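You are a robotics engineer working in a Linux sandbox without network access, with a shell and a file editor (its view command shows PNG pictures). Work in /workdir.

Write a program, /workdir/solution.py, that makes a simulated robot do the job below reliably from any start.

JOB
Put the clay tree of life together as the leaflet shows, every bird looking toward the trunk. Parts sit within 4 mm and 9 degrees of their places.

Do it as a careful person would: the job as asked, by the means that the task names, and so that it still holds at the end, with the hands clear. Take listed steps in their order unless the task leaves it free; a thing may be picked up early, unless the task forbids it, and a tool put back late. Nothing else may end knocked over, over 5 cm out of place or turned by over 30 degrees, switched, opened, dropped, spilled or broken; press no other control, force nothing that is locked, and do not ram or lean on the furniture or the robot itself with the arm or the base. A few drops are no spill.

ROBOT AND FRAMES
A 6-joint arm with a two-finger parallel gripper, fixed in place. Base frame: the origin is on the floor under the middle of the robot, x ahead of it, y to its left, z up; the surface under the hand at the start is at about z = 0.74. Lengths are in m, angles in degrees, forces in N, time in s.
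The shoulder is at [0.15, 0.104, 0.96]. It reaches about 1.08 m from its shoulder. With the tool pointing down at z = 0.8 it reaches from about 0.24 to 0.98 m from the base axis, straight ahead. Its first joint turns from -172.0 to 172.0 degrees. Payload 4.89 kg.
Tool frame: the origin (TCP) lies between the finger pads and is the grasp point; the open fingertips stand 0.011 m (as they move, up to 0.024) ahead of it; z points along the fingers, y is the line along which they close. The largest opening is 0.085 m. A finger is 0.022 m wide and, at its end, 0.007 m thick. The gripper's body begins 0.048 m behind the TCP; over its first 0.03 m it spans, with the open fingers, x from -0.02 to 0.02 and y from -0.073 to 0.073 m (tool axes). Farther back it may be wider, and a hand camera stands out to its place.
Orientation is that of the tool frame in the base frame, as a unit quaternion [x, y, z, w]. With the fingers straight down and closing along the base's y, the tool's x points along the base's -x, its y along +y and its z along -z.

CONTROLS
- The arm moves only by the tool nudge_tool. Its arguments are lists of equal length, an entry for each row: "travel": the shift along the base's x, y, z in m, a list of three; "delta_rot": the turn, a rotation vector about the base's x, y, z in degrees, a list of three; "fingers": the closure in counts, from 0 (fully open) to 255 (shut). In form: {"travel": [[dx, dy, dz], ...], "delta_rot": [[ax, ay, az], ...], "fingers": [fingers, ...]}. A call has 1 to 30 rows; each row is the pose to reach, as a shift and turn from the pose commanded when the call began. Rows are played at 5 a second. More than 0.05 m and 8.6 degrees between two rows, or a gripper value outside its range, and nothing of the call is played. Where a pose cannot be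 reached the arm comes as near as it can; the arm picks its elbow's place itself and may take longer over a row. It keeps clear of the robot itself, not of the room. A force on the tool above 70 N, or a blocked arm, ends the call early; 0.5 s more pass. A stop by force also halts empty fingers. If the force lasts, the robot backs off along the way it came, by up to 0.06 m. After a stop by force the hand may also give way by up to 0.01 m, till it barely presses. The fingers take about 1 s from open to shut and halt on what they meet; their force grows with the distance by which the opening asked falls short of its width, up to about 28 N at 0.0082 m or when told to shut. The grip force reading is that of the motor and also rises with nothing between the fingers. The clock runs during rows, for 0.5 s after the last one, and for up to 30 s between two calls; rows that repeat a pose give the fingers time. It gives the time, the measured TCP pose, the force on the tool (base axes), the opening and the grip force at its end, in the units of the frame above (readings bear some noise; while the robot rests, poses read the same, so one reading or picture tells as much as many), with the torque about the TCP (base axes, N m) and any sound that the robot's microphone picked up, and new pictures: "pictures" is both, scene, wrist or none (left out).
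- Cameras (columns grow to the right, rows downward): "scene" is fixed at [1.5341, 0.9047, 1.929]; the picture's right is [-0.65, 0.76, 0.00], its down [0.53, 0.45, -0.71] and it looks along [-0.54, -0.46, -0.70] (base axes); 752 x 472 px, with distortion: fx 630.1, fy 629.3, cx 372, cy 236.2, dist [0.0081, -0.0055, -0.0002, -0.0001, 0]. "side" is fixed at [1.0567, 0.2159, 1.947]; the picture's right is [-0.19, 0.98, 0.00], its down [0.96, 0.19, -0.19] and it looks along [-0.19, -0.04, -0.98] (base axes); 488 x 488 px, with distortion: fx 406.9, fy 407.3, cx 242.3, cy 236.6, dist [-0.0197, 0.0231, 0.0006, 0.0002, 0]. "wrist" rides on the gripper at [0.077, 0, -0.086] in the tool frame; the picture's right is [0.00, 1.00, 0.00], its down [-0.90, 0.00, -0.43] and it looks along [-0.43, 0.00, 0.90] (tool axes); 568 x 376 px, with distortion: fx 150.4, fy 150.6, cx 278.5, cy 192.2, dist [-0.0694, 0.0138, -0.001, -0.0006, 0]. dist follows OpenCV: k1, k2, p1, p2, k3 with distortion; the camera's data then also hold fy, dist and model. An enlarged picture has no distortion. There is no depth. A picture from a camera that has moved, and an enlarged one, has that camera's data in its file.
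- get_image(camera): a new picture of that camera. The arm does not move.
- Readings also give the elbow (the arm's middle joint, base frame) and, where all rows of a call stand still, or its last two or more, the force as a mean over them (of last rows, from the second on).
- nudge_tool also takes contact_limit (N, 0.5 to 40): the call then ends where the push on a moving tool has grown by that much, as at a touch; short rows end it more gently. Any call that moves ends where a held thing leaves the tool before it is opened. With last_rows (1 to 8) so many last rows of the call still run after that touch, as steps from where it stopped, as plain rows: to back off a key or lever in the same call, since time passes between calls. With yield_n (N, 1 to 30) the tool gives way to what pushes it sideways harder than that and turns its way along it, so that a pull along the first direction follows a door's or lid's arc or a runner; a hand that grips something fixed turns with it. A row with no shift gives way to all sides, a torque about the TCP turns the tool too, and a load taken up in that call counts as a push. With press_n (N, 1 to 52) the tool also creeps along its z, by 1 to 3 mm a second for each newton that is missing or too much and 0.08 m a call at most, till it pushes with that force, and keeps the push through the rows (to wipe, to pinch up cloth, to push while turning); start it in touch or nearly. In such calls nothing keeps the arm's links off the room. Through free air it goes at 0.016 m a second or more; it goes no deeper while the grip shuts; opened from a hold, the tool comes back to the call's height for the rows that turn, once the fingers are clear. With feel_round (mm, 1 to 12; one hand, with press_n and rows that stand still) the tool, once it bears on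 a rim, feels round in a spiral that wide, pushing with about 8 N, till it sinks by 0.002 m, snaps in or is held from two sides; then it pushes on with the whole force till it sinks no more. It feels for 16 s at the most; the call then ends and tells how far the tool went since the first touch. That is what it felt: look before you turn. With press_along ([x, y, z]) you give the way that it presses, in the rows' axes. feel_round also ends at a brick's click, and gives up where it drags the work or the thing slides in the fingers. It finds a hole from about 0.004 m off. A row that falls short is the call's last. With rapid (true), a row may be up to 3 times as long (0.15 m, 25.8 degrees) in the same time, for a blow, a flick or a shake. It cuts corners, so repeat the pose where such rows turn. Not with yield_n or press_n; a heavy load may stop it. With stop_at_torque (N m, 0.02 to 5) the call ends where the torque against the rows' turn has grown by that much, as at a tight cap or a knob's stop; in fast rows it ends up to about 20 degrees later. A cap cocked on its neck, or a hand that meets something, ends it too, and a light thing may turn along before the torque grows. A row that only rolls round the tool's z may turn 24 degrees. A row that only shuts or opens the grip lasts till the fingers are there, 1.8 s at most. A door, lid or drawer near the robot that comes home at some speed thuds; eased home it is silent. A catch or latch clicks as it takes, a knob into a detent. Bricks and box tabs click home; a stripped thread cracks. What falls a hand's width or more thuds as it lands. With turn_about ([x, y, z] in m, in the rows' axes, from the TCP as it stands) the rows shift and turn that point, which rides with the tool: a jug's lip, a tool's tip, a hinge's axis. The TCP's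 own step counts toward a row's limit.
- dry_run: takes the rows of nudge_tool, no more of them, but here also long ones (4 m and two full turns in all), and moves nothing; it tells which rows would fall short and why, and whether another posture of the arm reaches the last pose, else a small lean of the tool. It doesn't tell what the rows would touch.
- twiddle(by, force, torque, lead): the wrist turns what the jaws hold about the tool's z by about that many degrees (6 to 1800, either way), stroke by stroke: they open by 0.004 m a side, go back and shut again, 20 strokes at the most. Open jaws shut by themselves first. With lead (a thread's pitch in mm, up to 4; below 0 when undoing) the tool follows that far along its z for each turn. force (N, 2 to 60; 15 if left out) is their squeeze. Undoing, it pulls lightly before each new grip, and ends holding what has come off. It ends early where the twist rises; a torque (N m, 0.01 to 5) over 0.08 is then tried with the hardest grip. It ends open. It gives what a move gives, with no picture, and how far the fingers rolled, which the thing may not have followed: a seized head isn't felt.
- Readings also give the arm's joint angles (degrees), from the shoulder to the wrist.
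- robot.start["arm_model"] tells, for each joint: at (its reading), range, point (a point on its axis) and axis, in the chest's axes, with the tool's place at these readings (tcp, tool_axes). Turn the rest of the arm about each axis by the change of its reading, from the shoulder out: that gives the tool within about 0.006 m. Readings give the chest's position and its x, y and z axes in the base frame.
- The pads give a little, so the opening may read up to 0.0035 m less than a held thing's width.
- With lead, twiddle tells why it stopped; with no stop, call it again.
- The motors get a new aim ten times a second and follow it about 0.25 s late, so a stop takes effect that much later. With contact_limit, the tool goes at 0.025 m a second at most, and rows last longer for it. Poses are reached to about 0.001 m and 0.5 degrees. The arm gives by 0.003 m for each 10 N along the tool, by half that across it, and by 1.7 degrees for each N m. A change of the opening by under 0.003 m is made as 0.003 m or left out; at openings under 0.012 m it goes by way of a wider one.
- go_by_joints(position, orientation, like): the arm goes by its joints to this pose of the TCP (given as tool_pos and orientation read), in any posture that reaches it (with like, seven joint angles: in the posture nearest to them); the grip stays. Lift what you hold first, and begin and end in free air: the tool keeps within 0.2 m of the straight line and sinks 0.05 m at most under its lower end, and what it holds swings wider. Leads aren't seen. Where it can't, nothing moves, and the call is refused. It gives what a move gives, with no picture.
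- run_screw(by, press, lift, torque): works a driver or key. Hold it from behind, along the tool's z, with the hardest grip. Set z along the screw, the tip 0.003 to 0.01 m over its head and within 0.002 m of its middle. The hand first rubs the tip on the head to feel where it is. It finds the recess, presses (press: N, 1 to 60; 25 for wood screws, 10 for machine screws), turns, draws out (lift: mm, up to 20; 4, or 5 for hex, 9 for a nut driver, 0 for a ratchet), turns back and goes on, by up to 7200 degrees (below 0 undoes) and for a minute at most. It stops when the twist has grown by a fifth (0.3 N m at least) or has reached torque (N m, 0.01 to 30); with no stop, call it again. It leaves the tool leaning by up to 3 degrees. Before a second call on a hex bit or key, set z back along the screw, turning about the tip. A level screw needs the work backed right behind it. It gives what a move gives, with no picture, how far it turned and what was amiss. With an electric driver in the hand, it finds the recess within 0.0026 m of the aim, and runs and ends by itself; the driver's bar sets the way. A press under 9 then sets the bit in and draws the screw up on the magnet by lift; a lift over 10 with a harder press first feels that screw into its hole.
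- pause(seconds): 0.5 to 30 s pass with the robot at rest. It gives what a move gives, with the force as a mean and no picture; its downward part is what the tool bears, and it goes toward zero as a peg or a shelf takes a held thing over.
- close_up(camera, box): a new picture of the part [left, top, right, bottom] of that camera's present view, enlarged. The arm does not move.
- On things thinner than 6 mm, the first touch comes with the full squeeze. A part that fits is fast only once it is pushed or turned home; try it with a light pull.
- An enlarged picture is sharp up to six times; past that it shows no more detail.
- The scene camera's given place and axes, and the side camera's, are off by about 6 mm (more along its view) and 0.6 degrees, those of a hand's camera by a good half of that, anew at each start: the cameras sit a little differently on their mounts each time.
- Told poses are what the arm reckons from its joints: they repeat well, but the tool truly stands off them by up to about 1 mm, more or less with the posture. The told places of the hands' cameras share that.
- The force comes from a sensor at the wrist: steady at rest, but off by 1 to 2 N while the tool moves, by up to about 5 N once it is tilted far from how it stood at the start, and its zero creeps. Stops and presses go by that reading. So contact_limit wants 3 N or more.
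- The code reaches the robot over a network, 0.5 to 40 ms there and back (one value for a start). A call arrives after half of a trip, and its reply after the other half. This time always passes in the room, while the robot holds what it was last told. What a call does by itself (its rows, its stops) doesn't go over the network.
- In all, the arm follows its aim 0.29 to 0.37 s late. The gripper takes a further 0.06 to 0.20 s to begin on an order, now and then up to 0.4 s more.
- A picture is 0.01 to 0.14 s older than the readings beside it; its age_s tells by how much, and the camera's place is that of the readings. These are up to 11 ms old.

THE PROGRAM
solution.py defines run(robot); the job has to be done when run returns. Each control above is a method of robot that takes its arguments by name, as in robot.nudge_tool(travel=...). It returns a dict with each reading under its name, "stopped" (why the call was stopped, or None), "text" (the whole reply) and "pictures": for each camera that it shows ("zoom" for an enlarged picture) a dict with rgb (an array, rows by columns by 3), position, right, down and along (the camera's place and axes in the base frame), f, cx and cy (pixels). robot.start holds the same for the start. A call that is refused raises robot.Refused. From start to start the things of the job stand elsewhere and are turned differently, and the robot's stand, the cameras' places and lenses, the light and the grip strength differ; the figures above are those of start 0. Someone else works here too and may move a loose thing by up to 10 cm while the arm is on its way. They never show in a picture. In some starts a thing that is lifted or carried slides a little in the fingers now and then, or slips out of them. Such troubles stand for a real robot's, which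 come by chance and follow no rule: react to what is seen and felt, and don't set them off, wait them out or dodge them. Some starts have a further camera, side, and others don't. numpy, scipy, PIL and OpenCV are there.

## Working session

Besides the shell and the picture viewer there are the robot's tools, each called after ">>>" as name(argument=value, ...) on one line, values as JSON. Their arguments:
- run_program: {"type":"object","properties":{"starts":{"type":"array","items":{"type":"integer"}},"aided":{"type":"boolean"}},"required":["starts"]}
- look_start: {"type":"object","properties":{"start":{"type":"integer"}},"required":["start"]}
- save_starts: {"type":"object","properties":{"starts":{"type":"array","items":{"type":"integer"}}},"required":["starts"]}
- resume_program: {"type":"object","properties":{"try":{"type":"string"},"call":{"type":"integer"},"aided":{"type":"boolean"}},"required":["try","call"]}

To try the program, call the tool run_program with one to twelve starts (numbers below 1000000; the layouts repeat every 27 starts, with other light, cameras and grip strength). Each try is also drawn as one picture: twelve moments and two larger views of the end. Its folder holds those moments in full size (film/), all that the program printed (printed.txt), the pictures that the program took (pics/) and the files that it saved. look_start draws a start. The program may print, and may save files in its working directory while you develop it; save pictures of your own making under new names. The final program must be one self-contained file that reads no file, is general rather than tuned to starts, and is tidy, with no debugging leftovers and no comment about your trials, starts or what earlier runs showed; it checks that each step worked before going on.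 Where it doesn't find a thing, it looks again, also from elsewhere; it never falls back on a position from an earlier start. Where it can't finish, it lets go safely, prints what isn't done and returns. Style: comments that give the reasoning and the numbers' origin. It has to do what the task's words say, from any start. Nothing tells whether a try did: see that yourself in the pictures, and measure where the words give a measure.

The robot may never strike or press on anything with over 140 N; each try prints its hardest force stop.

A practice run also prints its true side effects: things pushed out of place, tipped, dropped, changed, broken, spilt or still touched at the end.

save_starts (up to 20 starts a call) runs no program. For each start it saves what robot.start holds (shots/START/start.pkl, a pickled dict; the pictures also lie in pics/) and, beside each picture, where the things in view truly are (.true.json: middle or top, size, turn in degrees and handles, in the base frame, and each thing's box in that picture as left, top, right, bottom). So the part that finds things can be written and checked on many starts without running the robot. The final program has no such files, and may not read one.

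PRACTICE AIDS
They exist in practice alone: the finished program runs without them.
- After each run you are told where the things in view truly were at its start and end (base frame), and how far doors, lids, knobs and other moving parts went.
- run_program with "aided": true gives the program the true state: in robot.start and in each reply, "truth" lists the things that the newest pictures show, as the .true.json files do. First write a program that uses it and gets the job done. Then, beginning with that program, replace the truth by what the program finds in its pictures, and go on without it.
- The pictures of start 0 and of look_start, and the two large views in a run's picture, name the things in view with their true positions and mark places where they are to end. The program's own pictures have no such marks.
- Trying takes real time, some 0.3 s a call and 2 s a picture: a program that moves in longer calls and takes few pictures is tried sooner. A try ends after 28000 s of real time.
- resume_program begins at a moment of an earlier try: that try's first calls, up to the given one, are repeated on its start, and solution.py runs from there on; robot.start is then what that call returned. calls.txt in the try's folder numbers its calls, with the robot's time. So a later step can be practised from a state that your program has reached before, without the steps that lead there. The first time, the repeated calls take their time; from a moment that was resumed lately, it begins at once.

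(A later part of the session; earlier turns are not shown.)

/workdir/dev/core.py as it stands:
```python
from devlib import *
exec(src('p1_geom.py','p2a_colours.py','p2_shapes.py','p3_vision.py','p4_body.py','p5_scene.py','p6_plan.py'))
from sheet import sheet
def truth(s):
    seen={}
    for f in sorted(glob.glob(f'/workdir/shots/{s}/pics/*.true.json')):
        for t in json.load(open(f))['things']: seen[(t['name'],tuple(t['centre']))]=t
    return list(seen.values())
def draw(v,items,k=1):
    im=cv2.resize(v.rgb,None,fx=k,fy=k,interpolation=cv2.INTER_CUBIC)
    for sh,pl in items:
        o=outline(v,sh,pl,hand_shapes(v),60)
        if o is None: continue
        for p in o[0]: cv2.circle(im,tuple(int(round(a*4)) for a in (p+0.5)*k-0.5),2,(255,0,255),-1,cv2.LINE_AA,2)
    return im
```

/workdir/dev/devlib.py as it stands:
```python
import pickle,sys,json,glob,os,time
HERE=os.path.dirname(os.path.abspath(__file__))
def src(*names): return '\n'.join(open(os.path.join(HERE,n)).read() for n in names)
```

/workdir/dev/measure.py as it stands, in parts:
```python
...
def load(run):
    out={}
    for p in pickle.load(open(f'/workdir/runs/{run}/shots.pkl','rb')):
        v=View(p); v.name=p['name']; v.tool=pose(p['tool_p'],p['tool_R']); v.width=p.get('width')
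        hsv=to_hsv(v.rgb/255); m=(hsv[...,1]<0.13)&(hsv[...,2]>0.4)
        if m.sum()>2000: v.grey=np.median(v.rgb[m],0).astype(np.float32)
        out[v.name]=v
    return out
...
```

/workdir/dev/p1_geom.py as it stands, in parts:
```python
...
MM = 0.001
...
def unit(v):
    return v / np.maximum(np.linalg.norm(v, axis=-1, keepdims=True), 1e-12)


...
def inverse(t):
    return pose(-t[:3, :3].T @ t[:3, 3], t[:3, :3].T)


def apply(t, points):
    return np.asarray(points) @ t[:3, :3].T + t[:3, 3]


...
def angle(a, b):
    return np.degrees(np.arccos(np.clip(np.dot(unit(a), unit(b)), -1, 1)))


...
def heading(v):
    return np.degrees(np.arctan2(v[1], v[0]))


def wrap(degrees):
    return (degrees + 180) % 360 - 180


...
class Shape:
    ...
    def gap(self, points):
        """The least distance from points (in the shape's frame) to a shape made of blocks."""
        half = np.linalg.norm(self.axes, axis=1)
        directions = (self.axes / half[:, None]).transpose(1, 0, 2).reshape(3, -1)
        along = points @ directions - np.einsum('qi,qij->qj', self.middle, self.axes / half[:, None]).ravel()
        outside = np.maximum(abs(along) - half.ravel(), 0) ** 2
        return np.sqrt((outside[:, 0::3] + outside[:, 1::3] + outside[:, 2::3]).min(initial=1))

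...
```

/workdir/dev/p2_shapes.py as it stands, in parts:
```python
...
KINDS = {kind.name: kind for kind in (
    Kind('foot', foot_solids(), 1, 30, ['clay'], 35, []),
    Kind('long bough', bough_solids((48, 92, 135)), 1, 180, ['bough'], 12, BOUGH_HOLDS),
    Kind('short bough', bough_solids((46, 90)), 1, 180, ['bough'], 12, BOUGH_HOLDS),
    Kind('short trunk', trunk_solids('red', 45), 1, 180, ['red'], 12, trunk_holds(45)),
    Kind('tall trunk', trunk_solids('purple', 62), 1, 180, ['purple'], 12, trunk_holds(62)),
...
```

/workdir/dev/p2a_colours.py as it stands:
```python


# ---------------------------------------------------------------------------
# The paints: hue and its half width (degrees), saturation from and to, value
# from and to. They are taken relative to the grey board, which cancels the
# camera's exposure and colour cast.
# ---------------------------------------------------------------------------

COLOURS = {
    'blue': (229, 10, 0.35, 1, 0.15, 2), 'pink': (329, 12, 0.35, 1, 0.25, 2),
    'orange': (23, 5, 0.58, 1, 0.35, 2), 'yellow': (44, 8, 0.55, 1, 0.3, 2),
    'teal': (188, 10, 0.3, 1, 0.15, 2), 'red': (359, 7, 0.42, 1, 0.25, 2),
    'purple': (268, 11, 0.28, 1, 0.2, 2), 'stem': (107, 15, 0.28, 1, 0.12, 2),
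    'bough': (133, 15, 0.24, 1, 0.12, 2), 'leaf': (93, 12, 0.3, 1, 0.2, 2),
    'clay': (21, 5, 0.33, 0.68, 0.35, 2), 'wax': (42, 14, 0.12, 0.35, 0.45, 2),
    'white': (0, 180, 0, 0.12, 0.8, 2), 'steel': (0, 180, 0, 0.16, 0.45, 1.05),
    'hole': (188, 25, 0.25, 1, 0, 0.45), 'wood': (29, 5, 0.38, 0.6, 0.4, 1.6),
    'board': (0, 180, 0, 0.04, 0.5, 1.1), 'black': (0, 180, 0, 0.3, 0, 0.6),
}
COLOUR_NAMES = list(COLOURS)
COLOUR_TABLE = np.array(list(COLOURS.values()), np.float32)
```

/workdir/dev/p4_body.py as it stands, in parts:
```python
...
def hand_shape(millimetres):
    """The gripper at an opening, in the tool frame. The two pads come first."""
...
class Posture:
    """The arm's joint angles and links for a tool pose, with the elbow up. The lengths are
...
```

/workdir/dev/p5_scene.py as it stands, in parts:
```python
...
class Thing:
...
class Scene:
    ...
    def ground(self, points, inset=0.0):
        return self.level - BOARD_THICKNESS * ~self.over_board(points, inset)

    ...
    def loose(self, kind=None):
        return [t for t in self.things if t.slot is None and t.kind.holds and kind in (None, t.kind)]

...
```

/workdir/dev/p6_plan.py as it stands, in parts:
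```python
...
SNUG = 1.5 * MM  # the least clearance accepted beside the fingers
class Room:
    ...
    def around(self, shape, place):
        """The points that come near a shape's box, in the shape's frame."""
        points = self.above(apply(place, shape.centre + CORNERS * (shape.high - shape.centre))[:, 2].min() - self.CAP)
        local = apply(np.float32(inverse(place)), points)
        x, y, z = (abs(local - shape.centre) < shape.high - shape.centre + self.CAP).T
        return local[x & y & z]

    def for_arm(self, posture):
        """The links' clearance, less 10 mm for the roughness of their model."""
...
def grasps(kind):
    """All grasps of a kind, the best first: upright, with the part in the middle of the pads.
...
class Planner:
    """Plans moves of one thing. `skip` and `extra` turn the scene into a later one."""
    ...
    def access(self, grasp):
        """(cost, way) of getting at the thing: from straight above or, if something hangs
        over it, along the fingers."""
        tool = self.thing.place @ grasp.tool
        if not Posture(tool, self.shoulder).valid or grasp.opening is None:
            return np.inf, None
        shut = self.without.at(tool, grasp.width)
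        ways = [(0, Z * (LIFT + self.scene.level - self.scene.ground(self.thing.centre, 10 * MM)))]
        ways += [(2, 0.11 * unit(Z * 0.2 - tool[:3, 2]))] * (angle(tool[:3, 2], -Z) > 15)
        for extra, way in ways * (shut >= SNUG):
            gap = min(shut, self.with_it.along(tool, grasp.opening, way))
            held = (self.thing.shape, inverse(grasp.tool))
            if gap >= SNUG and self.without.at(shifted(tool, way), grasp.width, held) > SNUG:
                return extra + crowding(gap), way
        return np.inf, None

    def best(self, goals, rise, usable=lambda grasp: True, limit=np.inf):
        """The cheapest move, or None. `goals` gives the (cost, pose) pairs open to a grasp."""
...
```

```bash
cd /workdir/dev; export OMP_NUM_THREADS=1 OPENBLAS_NUM_THREADS=1
python - <<'EOF'
s=open('p6_plan.py').read()
s=s.replace("""        ways += [(2, 0.11 * unit(Z * 0.2 - tool[:3, 2]))] * (angle(tool[:3, 2], -Z) > 15)
        for extra, way in ways * (shut >= SNUG):
""","""        if shut < SNUG:
            return np.inf, None
        if angle(tool[:3, 2], -Z) > 15:
            ways.append((2, 0.11 * unit(Z * 0.2 - tool[:3, 2])))
        for extra, way in ways:
""")
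open('p6_plan.py','w').write(s)
EOF
(timeout 550 python -u t_plan.py 0 2 3 > /tmp/a.txt 2>&1 &) ; timeout 550 python -u t_plan.py 4 8 9 > /tmp/b.txt 2>&1; sleep 5; cat /tmp/a.txt /tmp/b.txt
```

```text
fk/ik 8.881784197001252e-14
--- layout 0
short trunk      0.5s TREE c=0.1 az=195 p=0 w=34 roll 30>87
long bough       0.1s TREE c=0.1 az=0 p=0 w=12 roll -101>-78
pink flower      0.1s TREE c=0.1 az=0 p=0 w=18 roll -57>-75
pink flower      0.0s TREE c=0.1 az=0 p=0 w=18 roll -62>-82
blue bird        0.1s TREE c=0.1 az=0 p=0 w=18 roll 74>109
blue bird        0.0s TREE c=0.1 az=180 p=0 w=18 roll 42>94
cup              0.5s TREE c=0.1 az=315 p=0 w=28 roll 10>-68
cup              0.4s TREE c=0.4 az=30 p=10 w=28 roll -38>-86
tall trunk       0.3s TREE c=0.4 az=240 p=-10 w=34 roll 14>44
short bough      0.1s TREE c=0.1 az=0 p=0 w=12 roll -59>-78
orange flower    3.6s BOARD c=1.6 az=195 p=-20 w=18 m=2 tilt=0 r=0.95 | TREE c=0.1 az=180 p=0 w=18 roll 48>105
orange flower    1.0s STUCK | [ 0.338 -0.088  0.022]
white bird       0.1s TREE c=0.1 az=0 p=0 w=18 roll 101>109
white bird       0.7s STUCK | [ 0.419 -0.012  0.019]
sun              0.1s TREE c=0.1 az=0 p=0 w=14 roll -25>-78
candle           1.1s TREE c=0.4 az=60 p=10 w=14 roll -51>-65
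candle           0.6s TREE c=0.4 az=45 p=-10 w=14 roll -83>-93
--- layout 2
short trunk      0.2s TREE c=0.1 az=0 p=0 w=34 roll -26>-76
long bough       0.0s TREE c=0.1 az=0 p=0 w=12 roll -104>-76
pink flower      0.1s TREE c=0.1 az=0 p=0 w=18 roll 15>108
pink flower      0.0s TREE c=0.1 az=0 p=0 w=18 roll -90>-81
blue bird        0.1s TREE c=0.1 az=0 p=0 w=18 roll 79>112
blue bird        0.0s TREE c=0.3 az=0 p=0 w=18 roll 98>-85
cup              0.3s TREE c=0.1 az=0 p=0 w=28 roll -23>-65
cup              1.1s STUCK | [-0.062 -0.205 -0.001]
tall trunk       0.2s TREE c=0.1 az=300 p=0 w=34 roll 36>-16
short bough      0.0s TREE c=0.1 az=0 p=0 w=12 roll -59>-76
orange flower    0.1s TREE c=0.1 az=180 p=0 w=18 roll 26>-72
orange flower    0.3s BOARD c=1.0 az=90 p=-10 w=32 m=1 tilt=0 r=0.93 | TREE c=0.1 az=0 p=0 w=18 roll 45>99
white bird       0.3s TREE c=0.1 az=180 p=0 w=18 roll -67>-69
white bird       0.2s TREE c=1.4 az=180 p=20 w=18 roll 35>86
sun              0.1s TREE c=0.1 az=0 p=0 w=14 roll -43>-76
candle           1.2s TREE c=0.4 az=0 p=10 w=14 roll -19>-61
candle           0.5s TREE c=0.4 az=0 p=10 w=14 roll 12>86
--- layout 3
short trunk      0.0s TREE c=0.0 az=0 p=0 w=34 roll -12>15
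long bough       0.0s TREE c=0.2 az=0 p=0 w=12 roll -109>-165
pink flower      0.1s TREE c=0.0 az=180 p=0 w=18 roll -3>16
pink flower      0.0s TREE c=0.2 az=0 p=0 w=18 roll -102>-166
blue bird        0.1s TREE c=0.1 az=0 p=0 w=18 roll -38>17
blue bird        0.0s TREE c=0.2 az=0 p=0 w=18 roll -101>-167
cup              3.1s TREE c=0.0 az=30 p=0 w=28 roll 15>19
cup              2.8s TREE c=2.7 az=75 p=20 w=28 roll -32>10
tall trunk       0.2s TREE c=0.1 az=255 p=0 w=34 roll 27>120
short bough      0.0s TREE c=0.1 az=0 p=0 w=12 roll -39>15
orange flower    0.1s TREE c=0.0 az=0 p=0 w=18 roll 22>16
orange flower    0.1s TREE c=0.2 az=0 p=0 w=18 roll -88>-166
white bird       0.1s TREE c=0.2 az=180 p=0 w=18 roll 31>-163
white bird       0.1s TREE c=0.6 az=0 p=10 w=18 roll 23>-167
sun              0.1s TREE c=0.1 az=180 p=0 w=14 roll 54>15
candle           2.5s TREE c=0.5 az=60 p=-10 w=14 roll -53>20
candle           6.3s BOARD c=0.8 az=345 p=-20 w=14 m=0 tilt=0 r=0.75 | TREE c=0.7 az=135 p=20 w=14 roll 5>10
fk/ik 8.881784197001252e-14
--- layout 4
short trunk      0.4s TREE c=0.1 az=210 p=0 w=34 roll 27>68
long bough       0.1s TREE c=0.2 az=0 p=0 w=12 roll -110>-82
pink flower      0.1s TREE c=0.1 az=180 p=0 w=18 roll 42>103
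pink flower      0.0s TREE c=0.1 az=0 p=0 w=18 roll -97>-86
blue bird        0.1s TREE c=0.1 az=180 p=0 w=18 roll -66>-73
blue bird        0.0s TREE c=0.1 az=0 p=0 w=18 roll -77>-91
cup              0.7s TREE c=0.1 az=0 p=0 w=28 roll -26>-70
cup              0.3s TREE c=0.4 az=0 p=10 w=28 roll -2>-91
tall trunk       0.4s TREE c=0.1 az=0 p=0 w=34 roll 10>98
short bough      0.1s TREE c=0.1 az=0 p=0 w=12 roll -56>-82
orange flower    0.1s TREE c=0.1 az=0 p=0 w=18 roll 4>103
orange flower    0.3s STUCK | [ 0.47  -0.023 -0.005]
white bird       0.3s TREE c=0.3 az=0 p=0 w=18 roll -78>106
white bird       4.9s BOARD c=4.2 az=90 p=30 w=43 m=1 tilt=0 r=0.67 | TREE c=0.3 az=0 p=0 w=18 roll 86>-91
sun              0.2s TREE c=0.1 az=180 p=0 w=14 roll 54>98
candle           1.2s TREE c=0.4 az=0 p=10 w=14 roll -1>-66
candle           0.5s TREE c=0.4 az=0 p=10 w=14 roll -2>80
--- layout 8
short trunk      0.2s TREE c=0.1 az=165 p=0 w=34 roll 43>108
long bough       0.0s TREE c=0.1 az=0 p=0 w=12 roll -111>-87
pink flower      0.1s TREE c=0.1 az=0 p=0 w=18 roll -56>-83
pink flower      0.0s TREE c=0.1 az=180 p=0 w=18 roll 24>89
blue bird        0.1s TREE c=0.1 az=0 p=0 w=18 roll 44>100
blue bird        0.0s TREE c=0.1 az=0 p=0 w=18 roll -85>-95
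cup              0.7s TREE c=0.1 az=0 p=0 w=28 roll 3>104
cup              0.4s TREE c=0.1 az=0 p=0 w=28 roll 27>82
tall trunk       0.3s TREE c=0.5 az=165 p=-10 w=34 roll 42>112
short bough      0.0s TREE c=0.1 az=0 p=0 w=12 roll 33>93
orange flower    6.5s BOARD c=1.0 az=270 p=-10 w=32 m=1 tilt=0 r=0.93 | TREE c=0.1 az=0 p=0 w=18 roll -109>-83
orange flower    6.0s BOARD c=4.1 az=0 p=30 w=11 m=1 tilt=0 r=0.74 | TREE c=0.1 az=0 p=0 w=18 roll -109>-91
white bird       2.5s BOARD c=2.8 az=138 p=20 w=18 m=2 tilt=0 r=0.91 | TREE c=0.3 az=180 p=0 w=18 roll 74>-80
white bird       0.3s STUCK | [ 0.459  0.098 -0.003]
sun              3.5s STUCK | [ 0.299 -0.099  0.038]
candle           1.1s TREE c=0.4 az=0 p=10 w=14 roll 11>-73
candle           0.6s TREE c=0.4 az=0 p=10 w=14 roll 42>78
--- layout 9
short trunk      0.2s TREE c=0.1 az=225 p=0 w=34 roll 39>54
long bough       0.0s TREE c=0.2 az=0 p=0 w=12 roll -109>-81
pink flower      0.1s TREE c=0.1 az=180 p=0 w=18 roll -8>-77
pink flower      0.0s TREE c=0.1 az=0 p=0 w=18 roll -46>-86
blue bird        0.1s TREE c=0.1 az=0 p=0 w=18 roll 21>107
blue bird        0.0s TREE c=0.1 az=180 p=0 w=18 roll 48>90
cup              0.5s TREE c=0.1 az=0 p=0 w=28 roll -24>-69
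cup              0.3s TREE c=0.1 az=0 p=0 w=28 roll 0>-94
tall trunk       0.3s TREE c=0.0 az=255 p=0 w=34 roll 28>24
short bough      0.0s TREE c=0.1 az=0 p=0 w=12 roll -60>-81
orange flower    0.1s TREE c=0.1 az=0 p=0 w=18 roll -47>-77
orange flower    0.1s TREE c=0.1 az=180 p=0 w=18 roll 65>95
white bird       0.1s TREE c=0.1 az=0 p=0 w=18 roll 67>107
white bird       0.1s TREE c=0.3 az=180 p=0 w=18 roll -71>90
sun              0.6s STUCK | [ 0.487  0.109 -0.001]
candle           1.1s TREE c=0.4 az=0 p=10 w=14 roll -7>-65
candle           0.6s TREE c=0.4 az=30 p=-10 w=14 roll -88>-99
```

```bash
cd /workdir/dev; export OMP_NUM_THREADS=1 OPENBLAS_NUM_THREADS=1
cat > t_why.py <<'EOF'
from core import *
import collections
SH=np.array([0.06,0,0.96])
D={**pickle.load(open('sa.pkl','rb')),**pickle.load(open('sb.pkl','rb'))}
for s,name,xy in [(0,'orange flower',(.338,-.088)),(0,'white bird',(.419,-.012)),(2,'cup',(-.062,-.205)),(4,'orange flower',(.47,-.023)),(8,'white bird',(.459,.098)),(8,'sun',(.3,-.1)),(9,'sun',(.487,.109))]:
    b,lf,th=D[s]; sc=Scene(b); sc.leaflet=lf; sc.things=[Thing(KINDS[k],p) for k,p in th]
    t=min(sc.loose(KINDS[name]),key=lambda t:np.linalg.norm(apply(inverse(b),t.centre)[:2]-xy))
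    keep=[u for u in sc.things if u is t or u.kind.name in ('foot','sun','candle','white bird')]; sc.things=keep
    P=Planner(sc,SH,t); C=collections.Counter(); best=[]
    rad=heading(t.centre-SH)
    print('---',s,name,'r',np.linalg.norm((t.centre-SH)[:2]).round(3),'tilt',round(t.tilt),'x vs radial',round(wrap(heading(t.place[:3,0])-rad)),'z vs radial',round(wrap(heading(t.place[:3,2])-rad)),'x up',round(t.place[2,0],2),'y up',round(t.place[2,1],2))
    for g in grasps(t.kind):
        tool=t.place@g.tool; p=Posture(tool,SH)
        if not p.valid: C['invalid']+=1; continue
        if g.opening is None: C['self']+=1; continue
        hand=hand_shape(round(g.width/MM)); c=apply(tool,hand.corners); gg=(c[:,2]-sc.ground(c,-1.5*MM)).min()+.5*MM
        hg=hand.gap(P.without.around(hand,tool)); ag=P.without.for_arm(p)
        hand=hand_shape(round(g.opening/MM)); hg2=hand.gap(P.with_it.around(hand,tool))
        a=P.access(g)
        if a[1] is not None: C['ok']+=1
        best.append((round(min(gg,hg,ag,hg2)*1000,1),round(gg*1000,1),round(hg*1000,1),round(ag*1000,1),round(hg2*1000,1),g.azimuth,g.pitch,round(g.width*1000),round(g.cost,1),a[1] is not None,np.round(p.angles[[1,2,5]]).tolist()))
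    print(dict(C)); 
    for r in sorted(best,reverse=True)[:4]: print('   ',[float(x) if not isinstance(x,list) else x for x in r])
EOF
python t_why.py; (timeout 250 python -u t_plan.py 10 11 > /tmp/a.txt 2>&1 &) ; timeout 250 python -u t_plan.py 12 13 > /tmp/b.txt 2>&1; sleep 5; cat /tmp/a.txt /tmp/b.txt | grep -E "layout|BOARD|STUCK|TURN"
```

```text
--- 0 orange flower r 1.001 tilt 0 x vs radial 151 z vs radial -101 x up 0.0 y up -0.0
{'invalid': 983, 'ok': 27, 'self': 4}
    [4.7, 7.4, 1000.0, 13.6, 4.7, 210.0, -40.0, 18.0, 3.1, 1.0, [72.0, 46.0, -8.0]]
    [4.6, 7.4, 1000.0, 14.3, 4.6, 222.0, -40.0, 18.0, 3.7, 1.0, [72.0, 45.0, -19.0]]
    [4.6, 7.4, 1000.0, 14.3, 4.6, 42.0, 40.0, 18.0, 3.7, 1.0, [72.0, 45.0, 161.0]]
    [4.4, 4.4, 1000.0, 14.8, 4.6, 222.0, -40.0, 18.0, 3.3, 1.0, [72.0, 46.0, -19.0]]
--- 0 white bird r 0.996 tilt 0 x vs radial 166 z vs radial -107 x up -0.0 y up -0.0
{'invalid': 834, 'ok': 26}
    [5.6, 6.9, 65.5, 8.1, 5.6, 210.0, -40.0, 18.0, 3.1, 1.0, [72.0, 46.0, -22.0]]
    [5.6, 6.9, 65.5, 8.1, 5.6, 30.0, 40.0, 18.0, 3.1, 1.0, [72.0, 46.0, 158.0]]
    [5.2, 6.9, 1000.0, 8.7, 5.2, 222.0, -40.0, 18.0, 3.7, 1.0, [73.0, 43.0, -35.0]]
    [5.2, 6.9, 1000.0, 8.7, 5.2, 42.0, 40.0, 18.0, 3.7, 1.0, [73.0, 43.0, 145.0]]
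--- 2 cup r 0.841 tilt 115 x vs radial 58 z vs radial -33 x up -0.04 y up 0.9
{'invalid': 1656}
--- 4 orange flower r 0.935 tilt 99 x vs radial 137 z vs radial 48 x up 0.09 y up 0.98
{'invalid': 1242}
--- 8 white bird r 0.888 tilt 97 x vs radial -25 z vs radial 65 x up 0.0 y up -0.99
{'invalid': 1044}
    [-4.7, -4.7, 1000.0, 1.5, 6.5, 222.0, 50.0, 18.0, 4.1, 0.0, [78.0, 46.0, 126.0]]
    [-4.7, -4.7, 1000.0, 1.5, 6.5, 42.0, -50.0, 18.0, 4.1, 0.0, [78.0, 46.0, -54.0]]
    [-6.1, -4.0, 1000.0, -6.1, 7.9, 222.0, 55.0, 18.0, 4.2, 0.0, [75.0, 51.0, 120.0]]
    [-6.2, -6.2, 1000.0, -4.9, 5.7, 222.0, 55.0, 18.0, 3.8, 0.0, [76.0, 50.0, 120.0]]
--- 8 sun r 0.948 tilt 0 x vs radial 23 z vs radial 66 x up -0.0 y up -0.0
{'invalid': 955, 'ok': 457, 'self': 32}
    [8.6, 40.1, 1000.0, 9.3, 8.6, 222.0, 30.0, 14.0, 3.6, 1.0, [73.0, 28.0, 101.0]]
    [8.6, 40.1, 1000.0, 9.3, 8.6, 42.0, -30.0, 14.0, 3.6, 1.0, [73.0, 28.0, -79.0]]
    [8.5, 28.5, 1000.0, 15.0, 8.5, 195.0, 55.0, 14.0, 2.8, 1.0, [68.0, 60.0, 139.0]]
    [8.1, 40.1, 1000.0, 62.2, 8.1, 318.0, -30.0, 14.0, 3.6, 1.0, [63.0, 53.0, 11.0]]
--- 9 sun r 0.876 tilt 103 x vs radial 141 z vs radial 51 x up 0.0 y up 0.98
{'invalid': 1638}
    [-2.5, -2.5, 1000.0, -0.9, 4.6, 222.0, -60.0, 14.0, 4.6, 0.0, [78.0, 38.0, -36.0]]
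    [-2.5, -2.5, 1000.0, -0.9, 4.6, 42.0, 60.0, 14.0, 4.6, 0.0, [78.0, 38.0, 144.0]]
    [-4.0, -4.0, 1000.0, 4.2, 4.6, 42.0, 55.0, 14.0, 4.4, 0.0, [82.0, 28.0, 154.0]]
    [-4.7, -4.7, 1000.0, -1.0, 4.6, 222.0, -60.0, 14.0, 4.2, 0.0, [79.0, 37.0, -36.0]]
--- layout 10
pink flower      0.3s BOARD c=1.0 az=270 p=10 w=32 m=1 tilt=0 r=0.49 | TREE c=0.1 az=0 p=0 w=18 roll 10>-96
--- layout 11
orange flower    1.0s BOARD c=1.6 az=270 p=30 w=32 m=1 tilt=0 r=0.70 | TREE c=0.1 az=0 p=0 w=18 roll -80>-110
--- layout 12
orange flower    1.5s BOARD c=1.0 az=90 p=-10 w=32 m=1 tilt=0 r=0.91 | TREE c=0.1 az=0 p=0 w=18 roll 33>105
orange flower    1.0s STUCK | [ 0.368 -0.055  0.022]
white bird       1.6s STUCK | [ 0.129 -0.104  0.02 ]
sun              0.7s STUCK | [ 0.504  0.051 -0.001]
--- layout 13
blue bird        0.1s BOARD c=0.8 az=270 p=0 w=43 m=1 tilt=0 r=0.80 | TREE c=0.1 az=0 p=0 w=18 roll -99>-91
```

```bash
cd /workdir/dev; cat ex4.py; cat ../runs/007_start13/calls.txt | head -30; cat ../runs/007_start13/printed.txt | head -20; python - <<'EOF'
import pickle
S=pickle.load(open('/workdir/shots/0/start.pkl','rb'))
print({k:(v if k not in('pictures','text','arm_model') else '...') for k,v in S.items()}); print(S['arm_model']); print({k:{a:b for a,b in p.items() if a!='rgb'} for k,p in S['pictures'].items()})
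for p in pickle.load(open('/workdir/runs/006_start0/shots.pkl','rb')): print(p['name'],p['f'],p['box'],p['cx'],p['cy'],p['rgb'].shape,p['position'],p['along'])
for s in range(14):
    S=pickle.load(open(f'/workdir/shots/{s}/start.pkl','rb')); print(s,S['tool_pos'],S['joint angles'],S['chest position'],list(S['pictures']),[p['rgb'].shape for p in S['pictures'].values()],S['pictures']['wrist']['f'] if 'wrist' in S['pictures'] else None)
EOF
```

```text
def run(robot):
    t0=time.time()
    a=A(robot)
    tr=robot.start['truth']
    if isinstance(tr,dict): tr=tr.get('things',tr)
    T={t['name']:t for t in tr}
    foot=np.array(T['tree foot']['centre']); yaw=T['long bough']['yaw'] if 'long bough' in T else 90
    u=np.array([np.cos(np.radians(yaw)),np.sin(np.radians(yaw)),0]); v=np.array([u[1],-u[0],0])
    a.move([a.p[0],a.p[1],1.12])
    for k in (-0.28,0,0.28):
        X=foot+k*u+0.03*v; X[2]=0.76
        for back in np.arange(0.10,0.4,0.02):
            rad=X*[1,1,0]/np.linalg.norm(X[:2])
            R=rz(yaw-90)@DOWN
            C=X-0.1*v-(back-0.1)*rad+[0,0,0.41]
            p=C-R@a.pc
            q,c=ik(p,R)
            if c<0.8: break
        go(a,p,R,hold=1)
        if k==0:
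            w=dict(robot.get_image(camera='wrist')['pictures']['wrist']); w['name']='wide'; w['tool_p']=a.p.copy(); w['tool_R']=a.R.copy(); a.shots.append(w)
        uv=a.project(X)[0]
        box=[int(max(0,uv[0]-110)),int(uv[1]-85),int(min(568,uv[0]+110)),int(uv[1]+62)]
        p=dict(robot.close_up(camera='wrist',box=box)['pictures']['zoom']); p['tool_p']=a.p.copy(); p['tool_R']=a.R.copy(); p['name']=f'st_{k}'; a.shots.append(p)
    for dy,tilt,dist in [(0,0,.25),(-75,-20,.24),(-140,10,.24),(75,-20,.24),(140,0,.24)]:
        p,R=a.view(foot,yaw-90+dy,tilt,dist,5)
        r=go(a,p,R,hold=1)
        if r: a.zoom(foot,0.085,f'foot_{dy}_{tilt}')
    fixed_zoom(a,'scene',foot-0.27*v+[0,0,0.1],0.2,'leaf_scene')
    if abs(foot[0]-0.726)<0.001:
        for d in ([0.0005,0,0],[0,0.0005,0],[0,0,0],[0,0,-0.002],[0,0,-0.002],[0,0,-0.01],[0,0,-0.01],[-0.0005,0,0],[0.0002,0,0],[0,0,0.02],[0,0,0],[0.003,0,0]):
            p0=a.p.copy();R0=a.R.copy(); a.move(a.p+d,step=0.005)
            print(d,np.round((a.p-p0-d)*1000,1),np.round(np.degrees(Rot.from_matrix(a.R@R0.T).as_rotvec()),2),a.last['contact_force'])
    a.save(); print('real',t0,time.time())
1 1.1 s nudge_tool
2 2.8 s nudge_tool
3 2.8 s get_image
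4 5.3 s nudge_tool
5 6.6 s nudge_tool
6 9.1 s nudge_tool
7 11.2 s nudge_tool
8 13.3 s nudge_tool
9 13.3 s close_up
10 13.3 s get_image
11 15.8 s nudge_tool
12 17.3 s nudge_tool
13 18.6 s nudge_tool
14 19.9 s nudge_tool
15 21.4 s nudge_tool
16 23.4 s nudge_tool
17 23.5 s get_image
18 27.1 s nudge_tool
19 30.8 s nudge_tool
20 32.1 s nudge_tool
21 34.6 s nudge_tool
22 36.7 s nudge_tool
23 38.8 s nudge_tool
24 38.8 s close_up
25 38.8 s get_image
26 41.6 s nudge_tool
27 42.9 s nudge_tool
28 44.1 s nudge_tool
29 45.4 s nudge_tool
30 46.9 s nudge_tool
(90, 0, 0, 22) None width 0.032 0.0316 F [-0.2, -0.1, 0.8] before [0.66, -0.131, 0.774] -41.0 held [0.66, -0.131, 0.815] -41.0 0 tool yaw 49
(30, 35, 0, 9) None width 0.018 0.018 F [0.8, -0.9, 2.1] before [0.66, -0.131, 0.774] -41.0 held [0.66, -0.132, 0.814] -34.0 4 tool yaw 169
(45, 35, 0, 9) None width 0.018 0.018 F [1.3, 0.0, 2.4] before [0.66, -0.131, 0.774] -33.0 held [0.663, -0.13, 0.814] -6.0 2 tool yaw -168
(60, 35, 0, 9) None width 0.0184 0.0184 F [0.1, -0.8, 0.9] before [0.662, -0.131, 0.774] -6.0 held [0.666, -0.135, 0.816] -37.0 14 tool yaw 114
(90, 35, 0, 24) None width 0.032 0.032 F [0.0, 0.6, 1.3] before [0.661, -0.133, 0.774] -37.0 held [0.661, -0.133, 0.814] -37.0 0 tool yaw -127
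(0, 0, 30, 20) None width 0.0088 0.0088 F [0.2, 0.5, 4.3] before [0.661, -0.133, 0.774] -37.0 held [0.659, -0.134, 0.815] -37.0 30 tool yaw -37
(30, 25, 20, 20) None width 0.0088 0.0088 F [0.8, -0.8, 0.9] before [0.665, -0.126, 0.774] -37.0 held [0.666, -0.13, 0.816] -58.0 18 tool yaw 122
(45, 35, 0, 22) None width 0.0088 0.0088 F [-0.5, -0.7, -0.5] before [0.672, -0.127, 0.774] -57.0 held [0.672, -0.129, 0.815] -102.0 1 tool yaw 78
{'stopped': None, 'text': '...', 't': 0.0, 'tool_pos': [0.5534, -0.2502, 1.0615], 'orientation': [0.0, 1.0, 0.0, 0.0], 'contact_force': [0.0, 0.0, 0.0], 'torque': [0.0, 0.0, 0.0], 'width': 0.0853, 'gripper_force': 0.0, 'joint angles': [-40.9, 7.1, 0.0, 94.4, 101.5, 90.0, -40.9], 'elbow': [0.1041, -0.0289, 1.3819], 'chest position': [0.0, -0.0, 0.9601], 'chest axes': [[1.0, -0.0002, 0.0], [0.0002, 1.0, 0.0], [0.0, 0.0, 1.0]], 'pictures': '...', 'arm_model': '...'}
{'at': [-40.87, 7.09, 0.0, 94.42, 101.54, 90.02, -40.9], 'range': [[-170.0, 170.0], [-95.0, 112.0], [0.0, 0.0], [2.0, 164.0], [-66.0, 273.0], [-170.0, 170.0], [-175.0, 175.0]], 'point': [[0.06, 0.0, 0.0], [0.1503, 0.1043, 0.0], [0.1503, 0.1043, 0.0], [0.1042, -0.029, 0.4218], [0.3947, -0.2804, 0.3436], [0.4778, -0.1844, 0.3436], [0.5534, -0.2499, 0.2436]], 'axis': [[0.0, 0.0, 1.0], [0.6544, 0.7562, 0.0], [0.0, 0.0, 0.0], [0.6544, 0.7562, 0.0], [-0.6544, -0.7562, 0.0], [-0.7562, 0.6544, -0.0006], [0.0002, -0.0007, -1.0]], 'slides': [False, False, False, False, False, False, False], 'tcp': [0.5535, -0.25, 0.1016], 'tool_axes': [[-1.0, -0.0004, -0.0002], [-0.0004, 1.0, -0.0007], [0.0002, -0.0007, -1.0]]}
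{'scene': {'position': array([1.5341, 0.9047, 1.929 ]), 'right': array([-0.6479,  0.7617,  0.    ]), 'down': array([ 0.5346,  0.4547, -0.7124]), 'along': array([-0.5427, -0.4616, -0.7018]), 'f': 630.1, 'cx': 372.0, 'cy': 236.2, 'fy': 629.3, 'dist': array([ 0.0081, -0.0055, -0.0002, -0.0001,  0.    ]), 'model': 'radial', 'age_s': 0.03}, 'wrist': {'position': array([ 0.4768, -0.2495,  1.1475]), 'right': array([0.0014, 1.    , 0.0012]), 'down': array([ 0.903 , -0.0018,  0.4297]), 'along': array([ 4.297e-01,  4.000e-04, -9.030e-01]), 'f': 150.4, 'cx': 278.5, 'cy': 192.2, 'fy': 150.6, 'dist': array([-0.0694,  0.0138, -0.001 , -0.0006,  0.    ]), 'model': 'radial', 'age_s': 0.045}, 'side': {'position': array([1.0567, 0.2159, 1.947 ]), 'right': array([-0.1943,  0.9809,  0.    ]), 'down': array([ 0.9633,  0.1908, -0.1891]), 'along': array([-0.1855, -0.0367, -0.982 ]), 'f': 406.9, 'cx': 242.3, 'cy': 236.6, 'fy': 407.3, 'dist': array([-0.0197,  0.0231,  0.0006,  0.0002,  0.    ]), 'model': 'radial', 'age_s': 0.024}}Traceback (most recent call last):
  File "<stdin>", line 4, in <module>
KeyError: 'box'
```

```bash
cd /workdir/dev; python - <<'EOF'
import pickle,numpy as np
for p in pickle.load(open('/workdir/runs/006_start0/shots.pkl','rb')): print(p['name'],p['f'],p.get('box'),p['cx'],p['cy'],p['rgb'].shape,p['position'],p['along'])
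for s in range(14):
    S=pickle.load(open(f'/workdir/shots/{s}/start.pkl','rb')); print(s,S['tool_pos'],S['joint angles'],S['chest position'],list(S['pictures']),S['pictures']['wrist']['rgb'].shape,S['pictures']['wrist']['f'] )
D={**pickle.load(open('sa.pkl','rb')),**pickle.load(open('sb.pkl','rb'))}
for s,(b,l,t) in D.items(): print(s,np.round(b[:3,3],3),round(np.degrees(np.arctan2(b[1,0],b[0,0]))),np.round((np.linalg.inv(b)@t[0][1])[:3,3],3), round(np.degrees(np.arctan2(*(np.linalg.inv(b)@t[0][1])[[1,0],0]))))
EOF
cat ../runs/007_start1/printed.txt | cut -c1-400 | head -30
```

```text
st_-0.28 362.7 None 284.5 299.0 (377, 568, 3) [ 0.6561 -0.0086  1.1692] [ 4.290e-01  2.000e-04 -9.034e-01]
wide 150.4 None 278.5 192.2 (376, 568, 3) [0.6561 0.2709 1.1702] [ 4.295e-01  1.000e-04 -9.031e-01]
st_0 362.7 None 284.7 301.5 (377, 568, 3) [0.6561 0.2709 1.1701] [ 4.294e-01  3.000e-04 -9.031e-01]
st_0.28 362.5 None 241.5 241.8 (377, 568, 3) [0.5913 0.503  1.1694] [ 0.4261  0.003  -0.9047]
foot_0_0 620.7 [227, 153, 329, 243] 285.7 163.3 (377, 568, 3) [0.5993 0.2706 0.9966] [ 0.43    0.0013 -0.9029]
foot_-75_-20 552.0 [226, 152, 328, 253] 289.5 148.8 (377, 568, 3) [0.7142 0.3132 1.017 ] [ 0.0272 -0.0913 -0.9954]
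foot_-140_10 656.9 [231, 168, 318, 253] 301.6 106.0 (377, 568, 3) [0.8456 0.3727 0.9632] [-0.4454 -0.3731 -0.8139]
foot_75_-20 552.0 [227, 152, 329, 253] 285.6 148.8 (377, 568, 3) [0.7154 0.2279 1.0166] [ 0.0242  0.0999 -0.9947]
foot_140_0 700.0 [239, 165, 323, 245] 271.9 127.2 (377, 568, 3) [0.8203 0.1934 0.9872] [-0.3298  0.2801 -0.9016]
leaf_scene 1902.9 [378, 112, 534, 268] 122.3 375.3 (472, 752, 3) [1.5341 0.9047 1.929 ] [-0.5427 -0.4616 -0.7018]
0 [0.5534, -0.2502, 1.0615] [-40.9, 7.1, 0.0, 94.4, 101.5, 90.0, -40.9] [0.0, -0.0, 0.9601] ['scene', 'wrist', 'side'] (376, 568, 3) 150.4
1 [0.5467, -0.1236, 1.0984] [-29.7, -0.8, 0.0, 97.3, 96.5, 90.0, -29.6] [0.0, -0.0, 0.96] ['scene', 'wrist', 'side'] (376, 568, 3) 150.4
2 [0.5035, -0.1345, 1.002] [-33.7, -3.0, 0.0, 113.9, 110.9, 89.9, -33.7] [-0.0001, 0.0, 0.96] ['scene', 'wrist', 'side'] (376, 568, 3) 150.4
3 [0.4726, 0.2618, 1.0246] [16.5, -0.4, 0.0, 108.0, 107.5, 90.0, 16.4] [-0.0, 0.0, 0.9601] ['scene', 'wrist', 'side'] (376, 568, 3) 150.4
4 [0.3637, 0.4764, 1.0066] [43.8, 10.6, 0.0, 98.6, 109.3, 90.0, 43.7] [0.0001, -0.0, 0.9599] ['scene', 'wrist', 'side'] (376, 568, 3) 150.4
5 [0.526, -0.1136, 1.0526] [-29.9, -2.9, 0.0, 106.1, 103.3, 90.0, -29.9] [0.0001, -0.0001, 0.9601] ['scene', 'wrist', 'side'] (376, 568, 3) 150.4
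6 [0.4335, 0.3309, 1.0799] [26.0, -0.8, 0.0, 100.1, 99.3, 90.0, 26.0] [-0.0, -0.0001, 0.9601] ['scene', 'wrist', 'side'] (376, 568, 3) 150.4
7 [0.3531, 0.4107, 1.1037] [39.1, -0.5, 0.0, 96.2, 95.7, 90.0, 39.1] [0.0001, -0.0001, 0.9601] ['scene', 'wrist', 'side'] (376, 568, 3) 150.4
8 [0.3756, 0.4989, 1.024] [44.6, 13.3, 0.0, 92.6, 105.9, 90.0, 44.5] [0.0, 0.0001, 0.9599] ['scene', 'wrist', 'side'] (376, 568, 3) 150.4
9 [0.5603, 0.0197, 1.0271] [-13.3, 1.0, 0.0, 106.1, 107.2, 90.0, -13.3] [-0.0001, 0.0001, 0.9599] ['scene', 'wrist', 'side'] (376, 568, 3) 150.4
10 [0.5473, -0.122, 1.1069] [-29.5, -0.9, 0.0, 96.2, 95.4, 90.0, -29.5] [0.0001, 0.0, 0.9599] ['scene', 'wrist', 'side'] (376, 568, 3) 150.4
11 [0.1338, 0.4905, 1.0964] [65.8, -1.6, 0.0, 98.3, 96.8, 90.0, 65.7] [0.0001, -0.0001, 0.9601] ['scene', 'wrist', 'side'] (376, 568, 3) 150.4
12 [0.6324, -0.0568, 1.0475] [-19.1, 10.5, 0.0, 92.5, 103.0, 90.0, -19.1] [-0.0001, 0.0001, 0.9601] ['scene', 'wrist', 'side'] (376, 568, 3) 150.4
13 [0.5031, -0.1463, 1.0667] [-34.9, -5.1, 0.0, 106.1, 101.0, 90.0, -34.9] [0.0001, 0.0, 0.96] ['scene', 'wrist', 'side'] (376, 568, 3) 150.4
0 [0.766 0.271 0.752] 90 [ 0.    0.04 -0.  ] 180
2 [0.668 0.276 0.752] 90 [0.   0.04 0.  ] 180
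3 [0.675 0.211 0.752] 88 [ 0.017  0.025 -0.   ] -94
4 [0.668 0.227 0.752] 91 [0.001 0.04  0.   ] 180
8 [0.781 0.182 0.752] 91 [0.   0.04 0.  ] -180
9 [0.674 0.238 0.752] 91 [ 0.    0.04 -0.  ] 180
10 [0.719 0.124 0.752] 90 [0.    0.04  0.001] -180
11 [0.563 0.464 0.752] 136 [-0.    0.04  0.  ] 180
12 [0.776 0.265 0.752] 90 [0.   0.04 0.  ] 180
13 [0.667 0.225 0.752] 90 [0.   0.04 0.  ] -180
x.2 [[0.0, 0.1, 0.0], [0.7, -0.3, -0.1], [0.0, 0.1, 0.1], [0.0, 0.0, 0.0], [0.0, 0.0, 0.0], [0.0, 0.0, 0.0], [1.4, 0.3, 0.1], [0.0, 0.0, 0.1]]
zero [[0.0, 0.0, 0.0], [0.0, 0.0, 0.0], [0.0, 0.0, 0.0]]
y.2 [[0.0, 0.0, 0.0], [0.0, 0.0, 0.0], [0.0, 0.0, 0.0], [0.0, 0.0, 0.0], [0.0, 0.0, 0.0], [-0.6, 1.4, -0.3], [0.0, 0.0, -0.1], [0.0, 0.0, 0.1]]
x-.5 [[0.0, 0.0, 0.0], [-1.0, 0.3, 0.2], [0.0, 0.0, -0.1], [0.0, 0.0, 0.1], [-1.0, 0.3, -0.1], [-0.3, -1.1, 0.0]]
y-1 [[-0.2, -0.6, -0.1], [-0.4, -1.2, 0.0], [0.0, 0.0, 0.0], [0.5, -1.4, 0.0]]
z.3 [[0.0, 0.0, 0.1], [0.0, 0.2, 1.1], [0.0, -0.1, 0.0], [0.0, 0.0, 0.0], [0.1, -0.1, 0.9]]
rot [([0.0, -0.1, -0.1], [0.0, 0.0, 0.0]), ([0.1, 0.0, 0.0], [0.23, 0.46, -0.0]), ([0.0, 0.0, 0.1], [0.0, 0.0, 0.0]), ([0.0, 0.0, 0.0], [0.0, 0.0, 0.0])]
back and forth 1 [[2.5, -0.6, 0.1], [-2.9, 0.9, -0.2], [-0.5, 2.2, -0.1], [0.3, -2.7, -0.1], [-0.2, -0.2, -3.2], [-0.1, -0.1, 3.3]]
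back and forth 3 [[3.4, 0.2, -0.1], [-3.2, 0.0, 0.0], [-0.1, 3.2, -0.2], [0.0, -3.3, 0.1], [0.1, 0.2, -3.0], [0.0, 0.0, 3.0]]
back and forth 6 [[3.3, 0.1, 0.4], [-3.3, -0.1, -0.5], [-0.1, 3.2, 0.1], [0.0, -3.3, 0.0], [0.2, 0.1, -2.9], [-0.1, 0.0, 2.8]]
sum [-0.1  0.   0.6] [0.11 0.34 0.  ]
sum [0.  0.4 0. ] [-0.34  0.23  0.  ]
sum [-0.4  0.1  0.3] [-0.23  0.23  0.12]
down ([0.7, -0.2, -40.5], [0.0, 0.11, 0.0]) up ([-0.2, 0.0, 40.2], [0.0, -0.11, 0.0])
down ([0.1, 0.0, -40.4], [0.0, 0.11, 0.0]) up ([-0.1, 0.0, 40.8], [0.0, -0.11, 0.0])
down ([-0.3, 0.1, -39.9], [0.0, 0.11, 0.0]) up ([0.3, 0.2, 39.9], [0.0, -0.11, 0.0])
corr while sinking [-0.4 -0.3  0. ] [0.2, -0.1, -24.0] [-0.1, 0.2, 23.6]
corr while sinking [-0.7  0.6  0. ] [-1.3, 0.1, -24.0] [0.1, 0.0, 24.1]
corr while sinking [ 0.  -0.4  0. ] [-0.1, 0.1, -24.0] [0.1, 0.0, 24.3]
corr while sinking [-0.  -0.9 -0. ] [0.4, -1.1, -24.0] [0.0, -0.1, 23.5]
corr while sinking [-0.9 -1.   0. ] [-1.2, -1.0, -23.8] [-0.1, 0.0, 24.4]
corr while sinking [ 0.4 -0.8 -0. ] [0.5, -1.4, -24.4] [-0.1, 0.1, 24.5]
```

```bash
cd /workdir/dev; cat m6.py m7.py; python - <<'EOF'
import pickle,numpy as np
for s,(pl,c,b) in pickle.load(open('boards.pkl','rb')).items(): print(s,np.round(pl[:3,3],4),np.round(c[:3,3]*1000,1),np.round(b[:3,3],4))
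EOF
sed -n 1,12p ../runs/005_start1/printed.txt | cut -c1-300; cat ../shots/0/pics/*wrist.true.json | head -c 1200
```

```text
from m5 import *
GB=[];GL=[];L=[];D={}
for s in (0,2,3,4,8,9,10,11,12,13):
    V,T,pl,corr,fv=prep(s); D[s]=(pl,corr)
    yaw=[t for t in T if t['name']=='long bough'][0]['yaw']
    st=[V[k] for k in('st_-0.28','st_0','st_0.28')]
    base=at(*pl[:2,3],yaw)
    b=fit(Shape(m_board(a=840,b=330)),base@pose((0,-0.03,0)),st,spans=(40,30,20,20,10),info=trust((50,50,0.2),(0.05,0.05,5))).place
    GB.append([b,st,[],{}])
P=shapefit(m_board,{'a':840,'b':330},['a','b'],GB[:3],(8,5,4,3,3,2,2))
for g,s in zip(GB,D):
    f=fit(Shape(m_board(**P)),g[0],g[1],spans=(20,10,5,3,2),info=trust((50,50,0.2),(0.05,0.05,5)))
    print(s,round(f.agreement,2),np.round(f.place[:3,3],3),round(heading(f.place[:3,0]),1),np.round((inverse(f.place)@D[s][0])[:3,3],4)); D[s]+=(f.place,)
pickle.dump(D,open('boards.pkl','wb'))
sheet([overlay(v,[(Shape(m_board(**P)),GB[0][0])],600) for v in GB[0][1]],'/tmp/m.png',3,crop=False)
from m5 import *
from scipy.optimize import least_squares
D=pickle.load(open('boards.pkl','rb'))
L=[]
G=[]
for s in D:
    V=load(f'006_start{s}'); pl,corr,b=D[s]
    for n,v in V.items():
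        if 'scene' not in n: v.camera=v.told@corr
    S=pickle.load(open(f'/workdir/shots/{s}/start.pkl','rb'))
    sc=[View(p) for k,p in S['pictures'].items() if k!='wrist']
    for v in sc:
        pts=np.random.uniform([-.38,-.14,0],[.38,.14,0],(500,3)); p=v.project(apply(b,pts)); p=p[v.inside(p)]
        v.grey=np.ones(3,np.float32); v.grey=np.median(v.sample(p[None])[0],0).astype(np.float32)
        # correct the fixed camera by the board
        f=fit(Shape(m_board(840,330)),b,[v],spans=(30,20,10,5),info=trust(15,0.6))
        v.camera=b@inverse(f.place)@v.told
    st=[V[k] for k in('st_-0.28','st_0','st_0.28','wide')]
    best=None
    for dx in (-0.08,-0.04,0,0.04,0.08):
        f=fit(Shape(m_leaf()),b@pose((dx,0.195,-0.012)),st+sc,spans=(25,15,10,5),info=trust((50,50,0.3),(0.05,0.05,5)))
        if best is None or f.agreement>best.agreement: best=f
    rel=inverse(b)@best.place
    print(s,round(best.agreement,2),np.round(rel[:3,3],3),round(heading(rel[:3,0]),1),'abs',np.round(best.place[:3,3],3),round(heading(best.place[:3,0]),1))
    G.append([best.place,st+sc,[],{},0.74])
P=shapefit(m_leaf,{},['w','h','lp'],G[:5],(12,10,8,8,6,5,4,4,3),0.5)
for g in G[:4]:
    for v in g[1][3:5]: L.append(overlay(v,[(Shape(m_leaf(**P)),g[0])],500))
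sheet(L,'/tmp/m.png',4,crop=False)
0 [0.7261 0.2714 0.7519] [ 2.6 -0.6  2. ] [0.7661 0.2712 0.7516]
2 [0.6278 0.2759 0.7522] [ 1.8 -1.6 -2.2] [0.6678 0.2759 0.7521]
3 [0.6506 0.2278 0.7516] [  1.2   1.3 -11.9] [0.6747 0.2105 0.7514]
4 [0.628  0.2269 0.7523] [ 4.2  1.1 -8.9] [0.6682 0.2267 0.7528]
8 [0.7413 0.1811 0.7521] [-2.  -2.4 -8. ] [0.7812 0.1815 0.752 ]
9 [0.6342 0.2378 0.7517] [-2.2  0.4  4.6] [0.6742 0.2383 0.7518]
10 [0.6786 0.1239 0.7525] [-2.8  0.5 -0.5] [0.7188 0.1236 0.753 ]
11 [0.5357 0.4349 0.7521] [ 3.5  2.4 -3.2] [0.5632 0.464  0.7522]
12 [0.7363 0.2658 0.7521] [-1.1 -0.6  0.7] [0.7759 0.2654 0.7515]
13 [0.6273 0.2248 0.7521] [-3.2 -1.5  5.9] [0.6669 0.2248 0.752 ]
61.47805833340911 33.258426568985705
0 0.0851 0.0 [4.7, 14.5, 0.0, 83.2, 117.5, 62.6, -52.0]
100 0.0525 0.0 [4.8, 14.6, 0.0, 83.2, 117.6, 62.6, -51.9]
170 0.0285 0.0 [4.8, 14.6, 0.0, 83.2, 117.6, 62.6, -51.9]
215 0.0131 0.1 [5.0, 14.7, 0.0, 82.8, 117.4, 63.2, -51.5]
255 0.0 24.7 [4.8, 14.6, 0.0, 83.3, 117.9, 62.7, -51.5]
bird None 0.0419 [ 0.2 -0.9 -0.2]
bird 0.0176 32.8 [-0.2, 0.2, 0.4] [-0.02, -0.03, 0.01] [ 0.3 -0.8  0. ]
bird None 0.0176 32.7 [0.6, -0.8, -0.3] [0.11, 0.09, -0.02]
[-3.9, 44.5, 0.0, 88.6, 261.6, 30.5, 34.5] None
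bird down None [-0.3, 0.4, -0.4] [-0.1 -0.5  0.4]
flower None 0.0416 [-0.4 -0.4  0.1]
{"time_s": 0.0, "things": [{"name": "tree foot", "centre": [0.726, 0.271, 0.781], "size": [0.14, 0.14, 0.059], "yaw": 90.0, "tilt": 0, "foot_top_z": [0.752, 0.811], "box": [413, 189, 463, 229]}, {"name": "short trunk piece", "centre": [0.851, 0.07, 0.783], "size": [0.034, 0.034, 0.062], "yaw": -49.0, "tilt": 0, "foot_top_z": [0.752, 0.814], "box": [362, 235, 381, 255]}, {"name": "long bough", "centre": [0.643, 0.016, 0.775], "size": [0.294, 0.036, 0.047], "yaw": 90.0, "tilt": 0, "foot_top_z": [0.752, 0.799], "box": [321, 179, 421, 195]}, {"name": "clay flower", "centre": [0.908, 0.015, 0.774], "size": [0.032, 0.018, 0.045], "yaw": -125.0, "tilt": 0, "foot_top_z": [0.752, 0.797]}, {"name": "clay bird", "centre": [0.911, 0.079, 0.772], "size": [0.042, 0.018, 0.04], "yaw": 135.0, "tilt": 0, "foot_top_z": [0.752, 0.792]}, {"name": "candle cup", "centre": [0.772, 0.101, 0.767], "size": [0.028, 0.028, 0.03], "yaw": 11.0, "tilt": 0, "foot_top_z": [0.752, 0.782], "box": [378, 217, 392, 230]}, {"name": "short candle", "centre": [0.851, 0.225, 0.785], "size": [0.014, 0.014, 0.066], "yaw": 90.0, "tilt": 0, "foot_top_z": [0.752, 0.818], "box": [407, 238, 425, 254]}, {"name": "clay flower", "ce
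```

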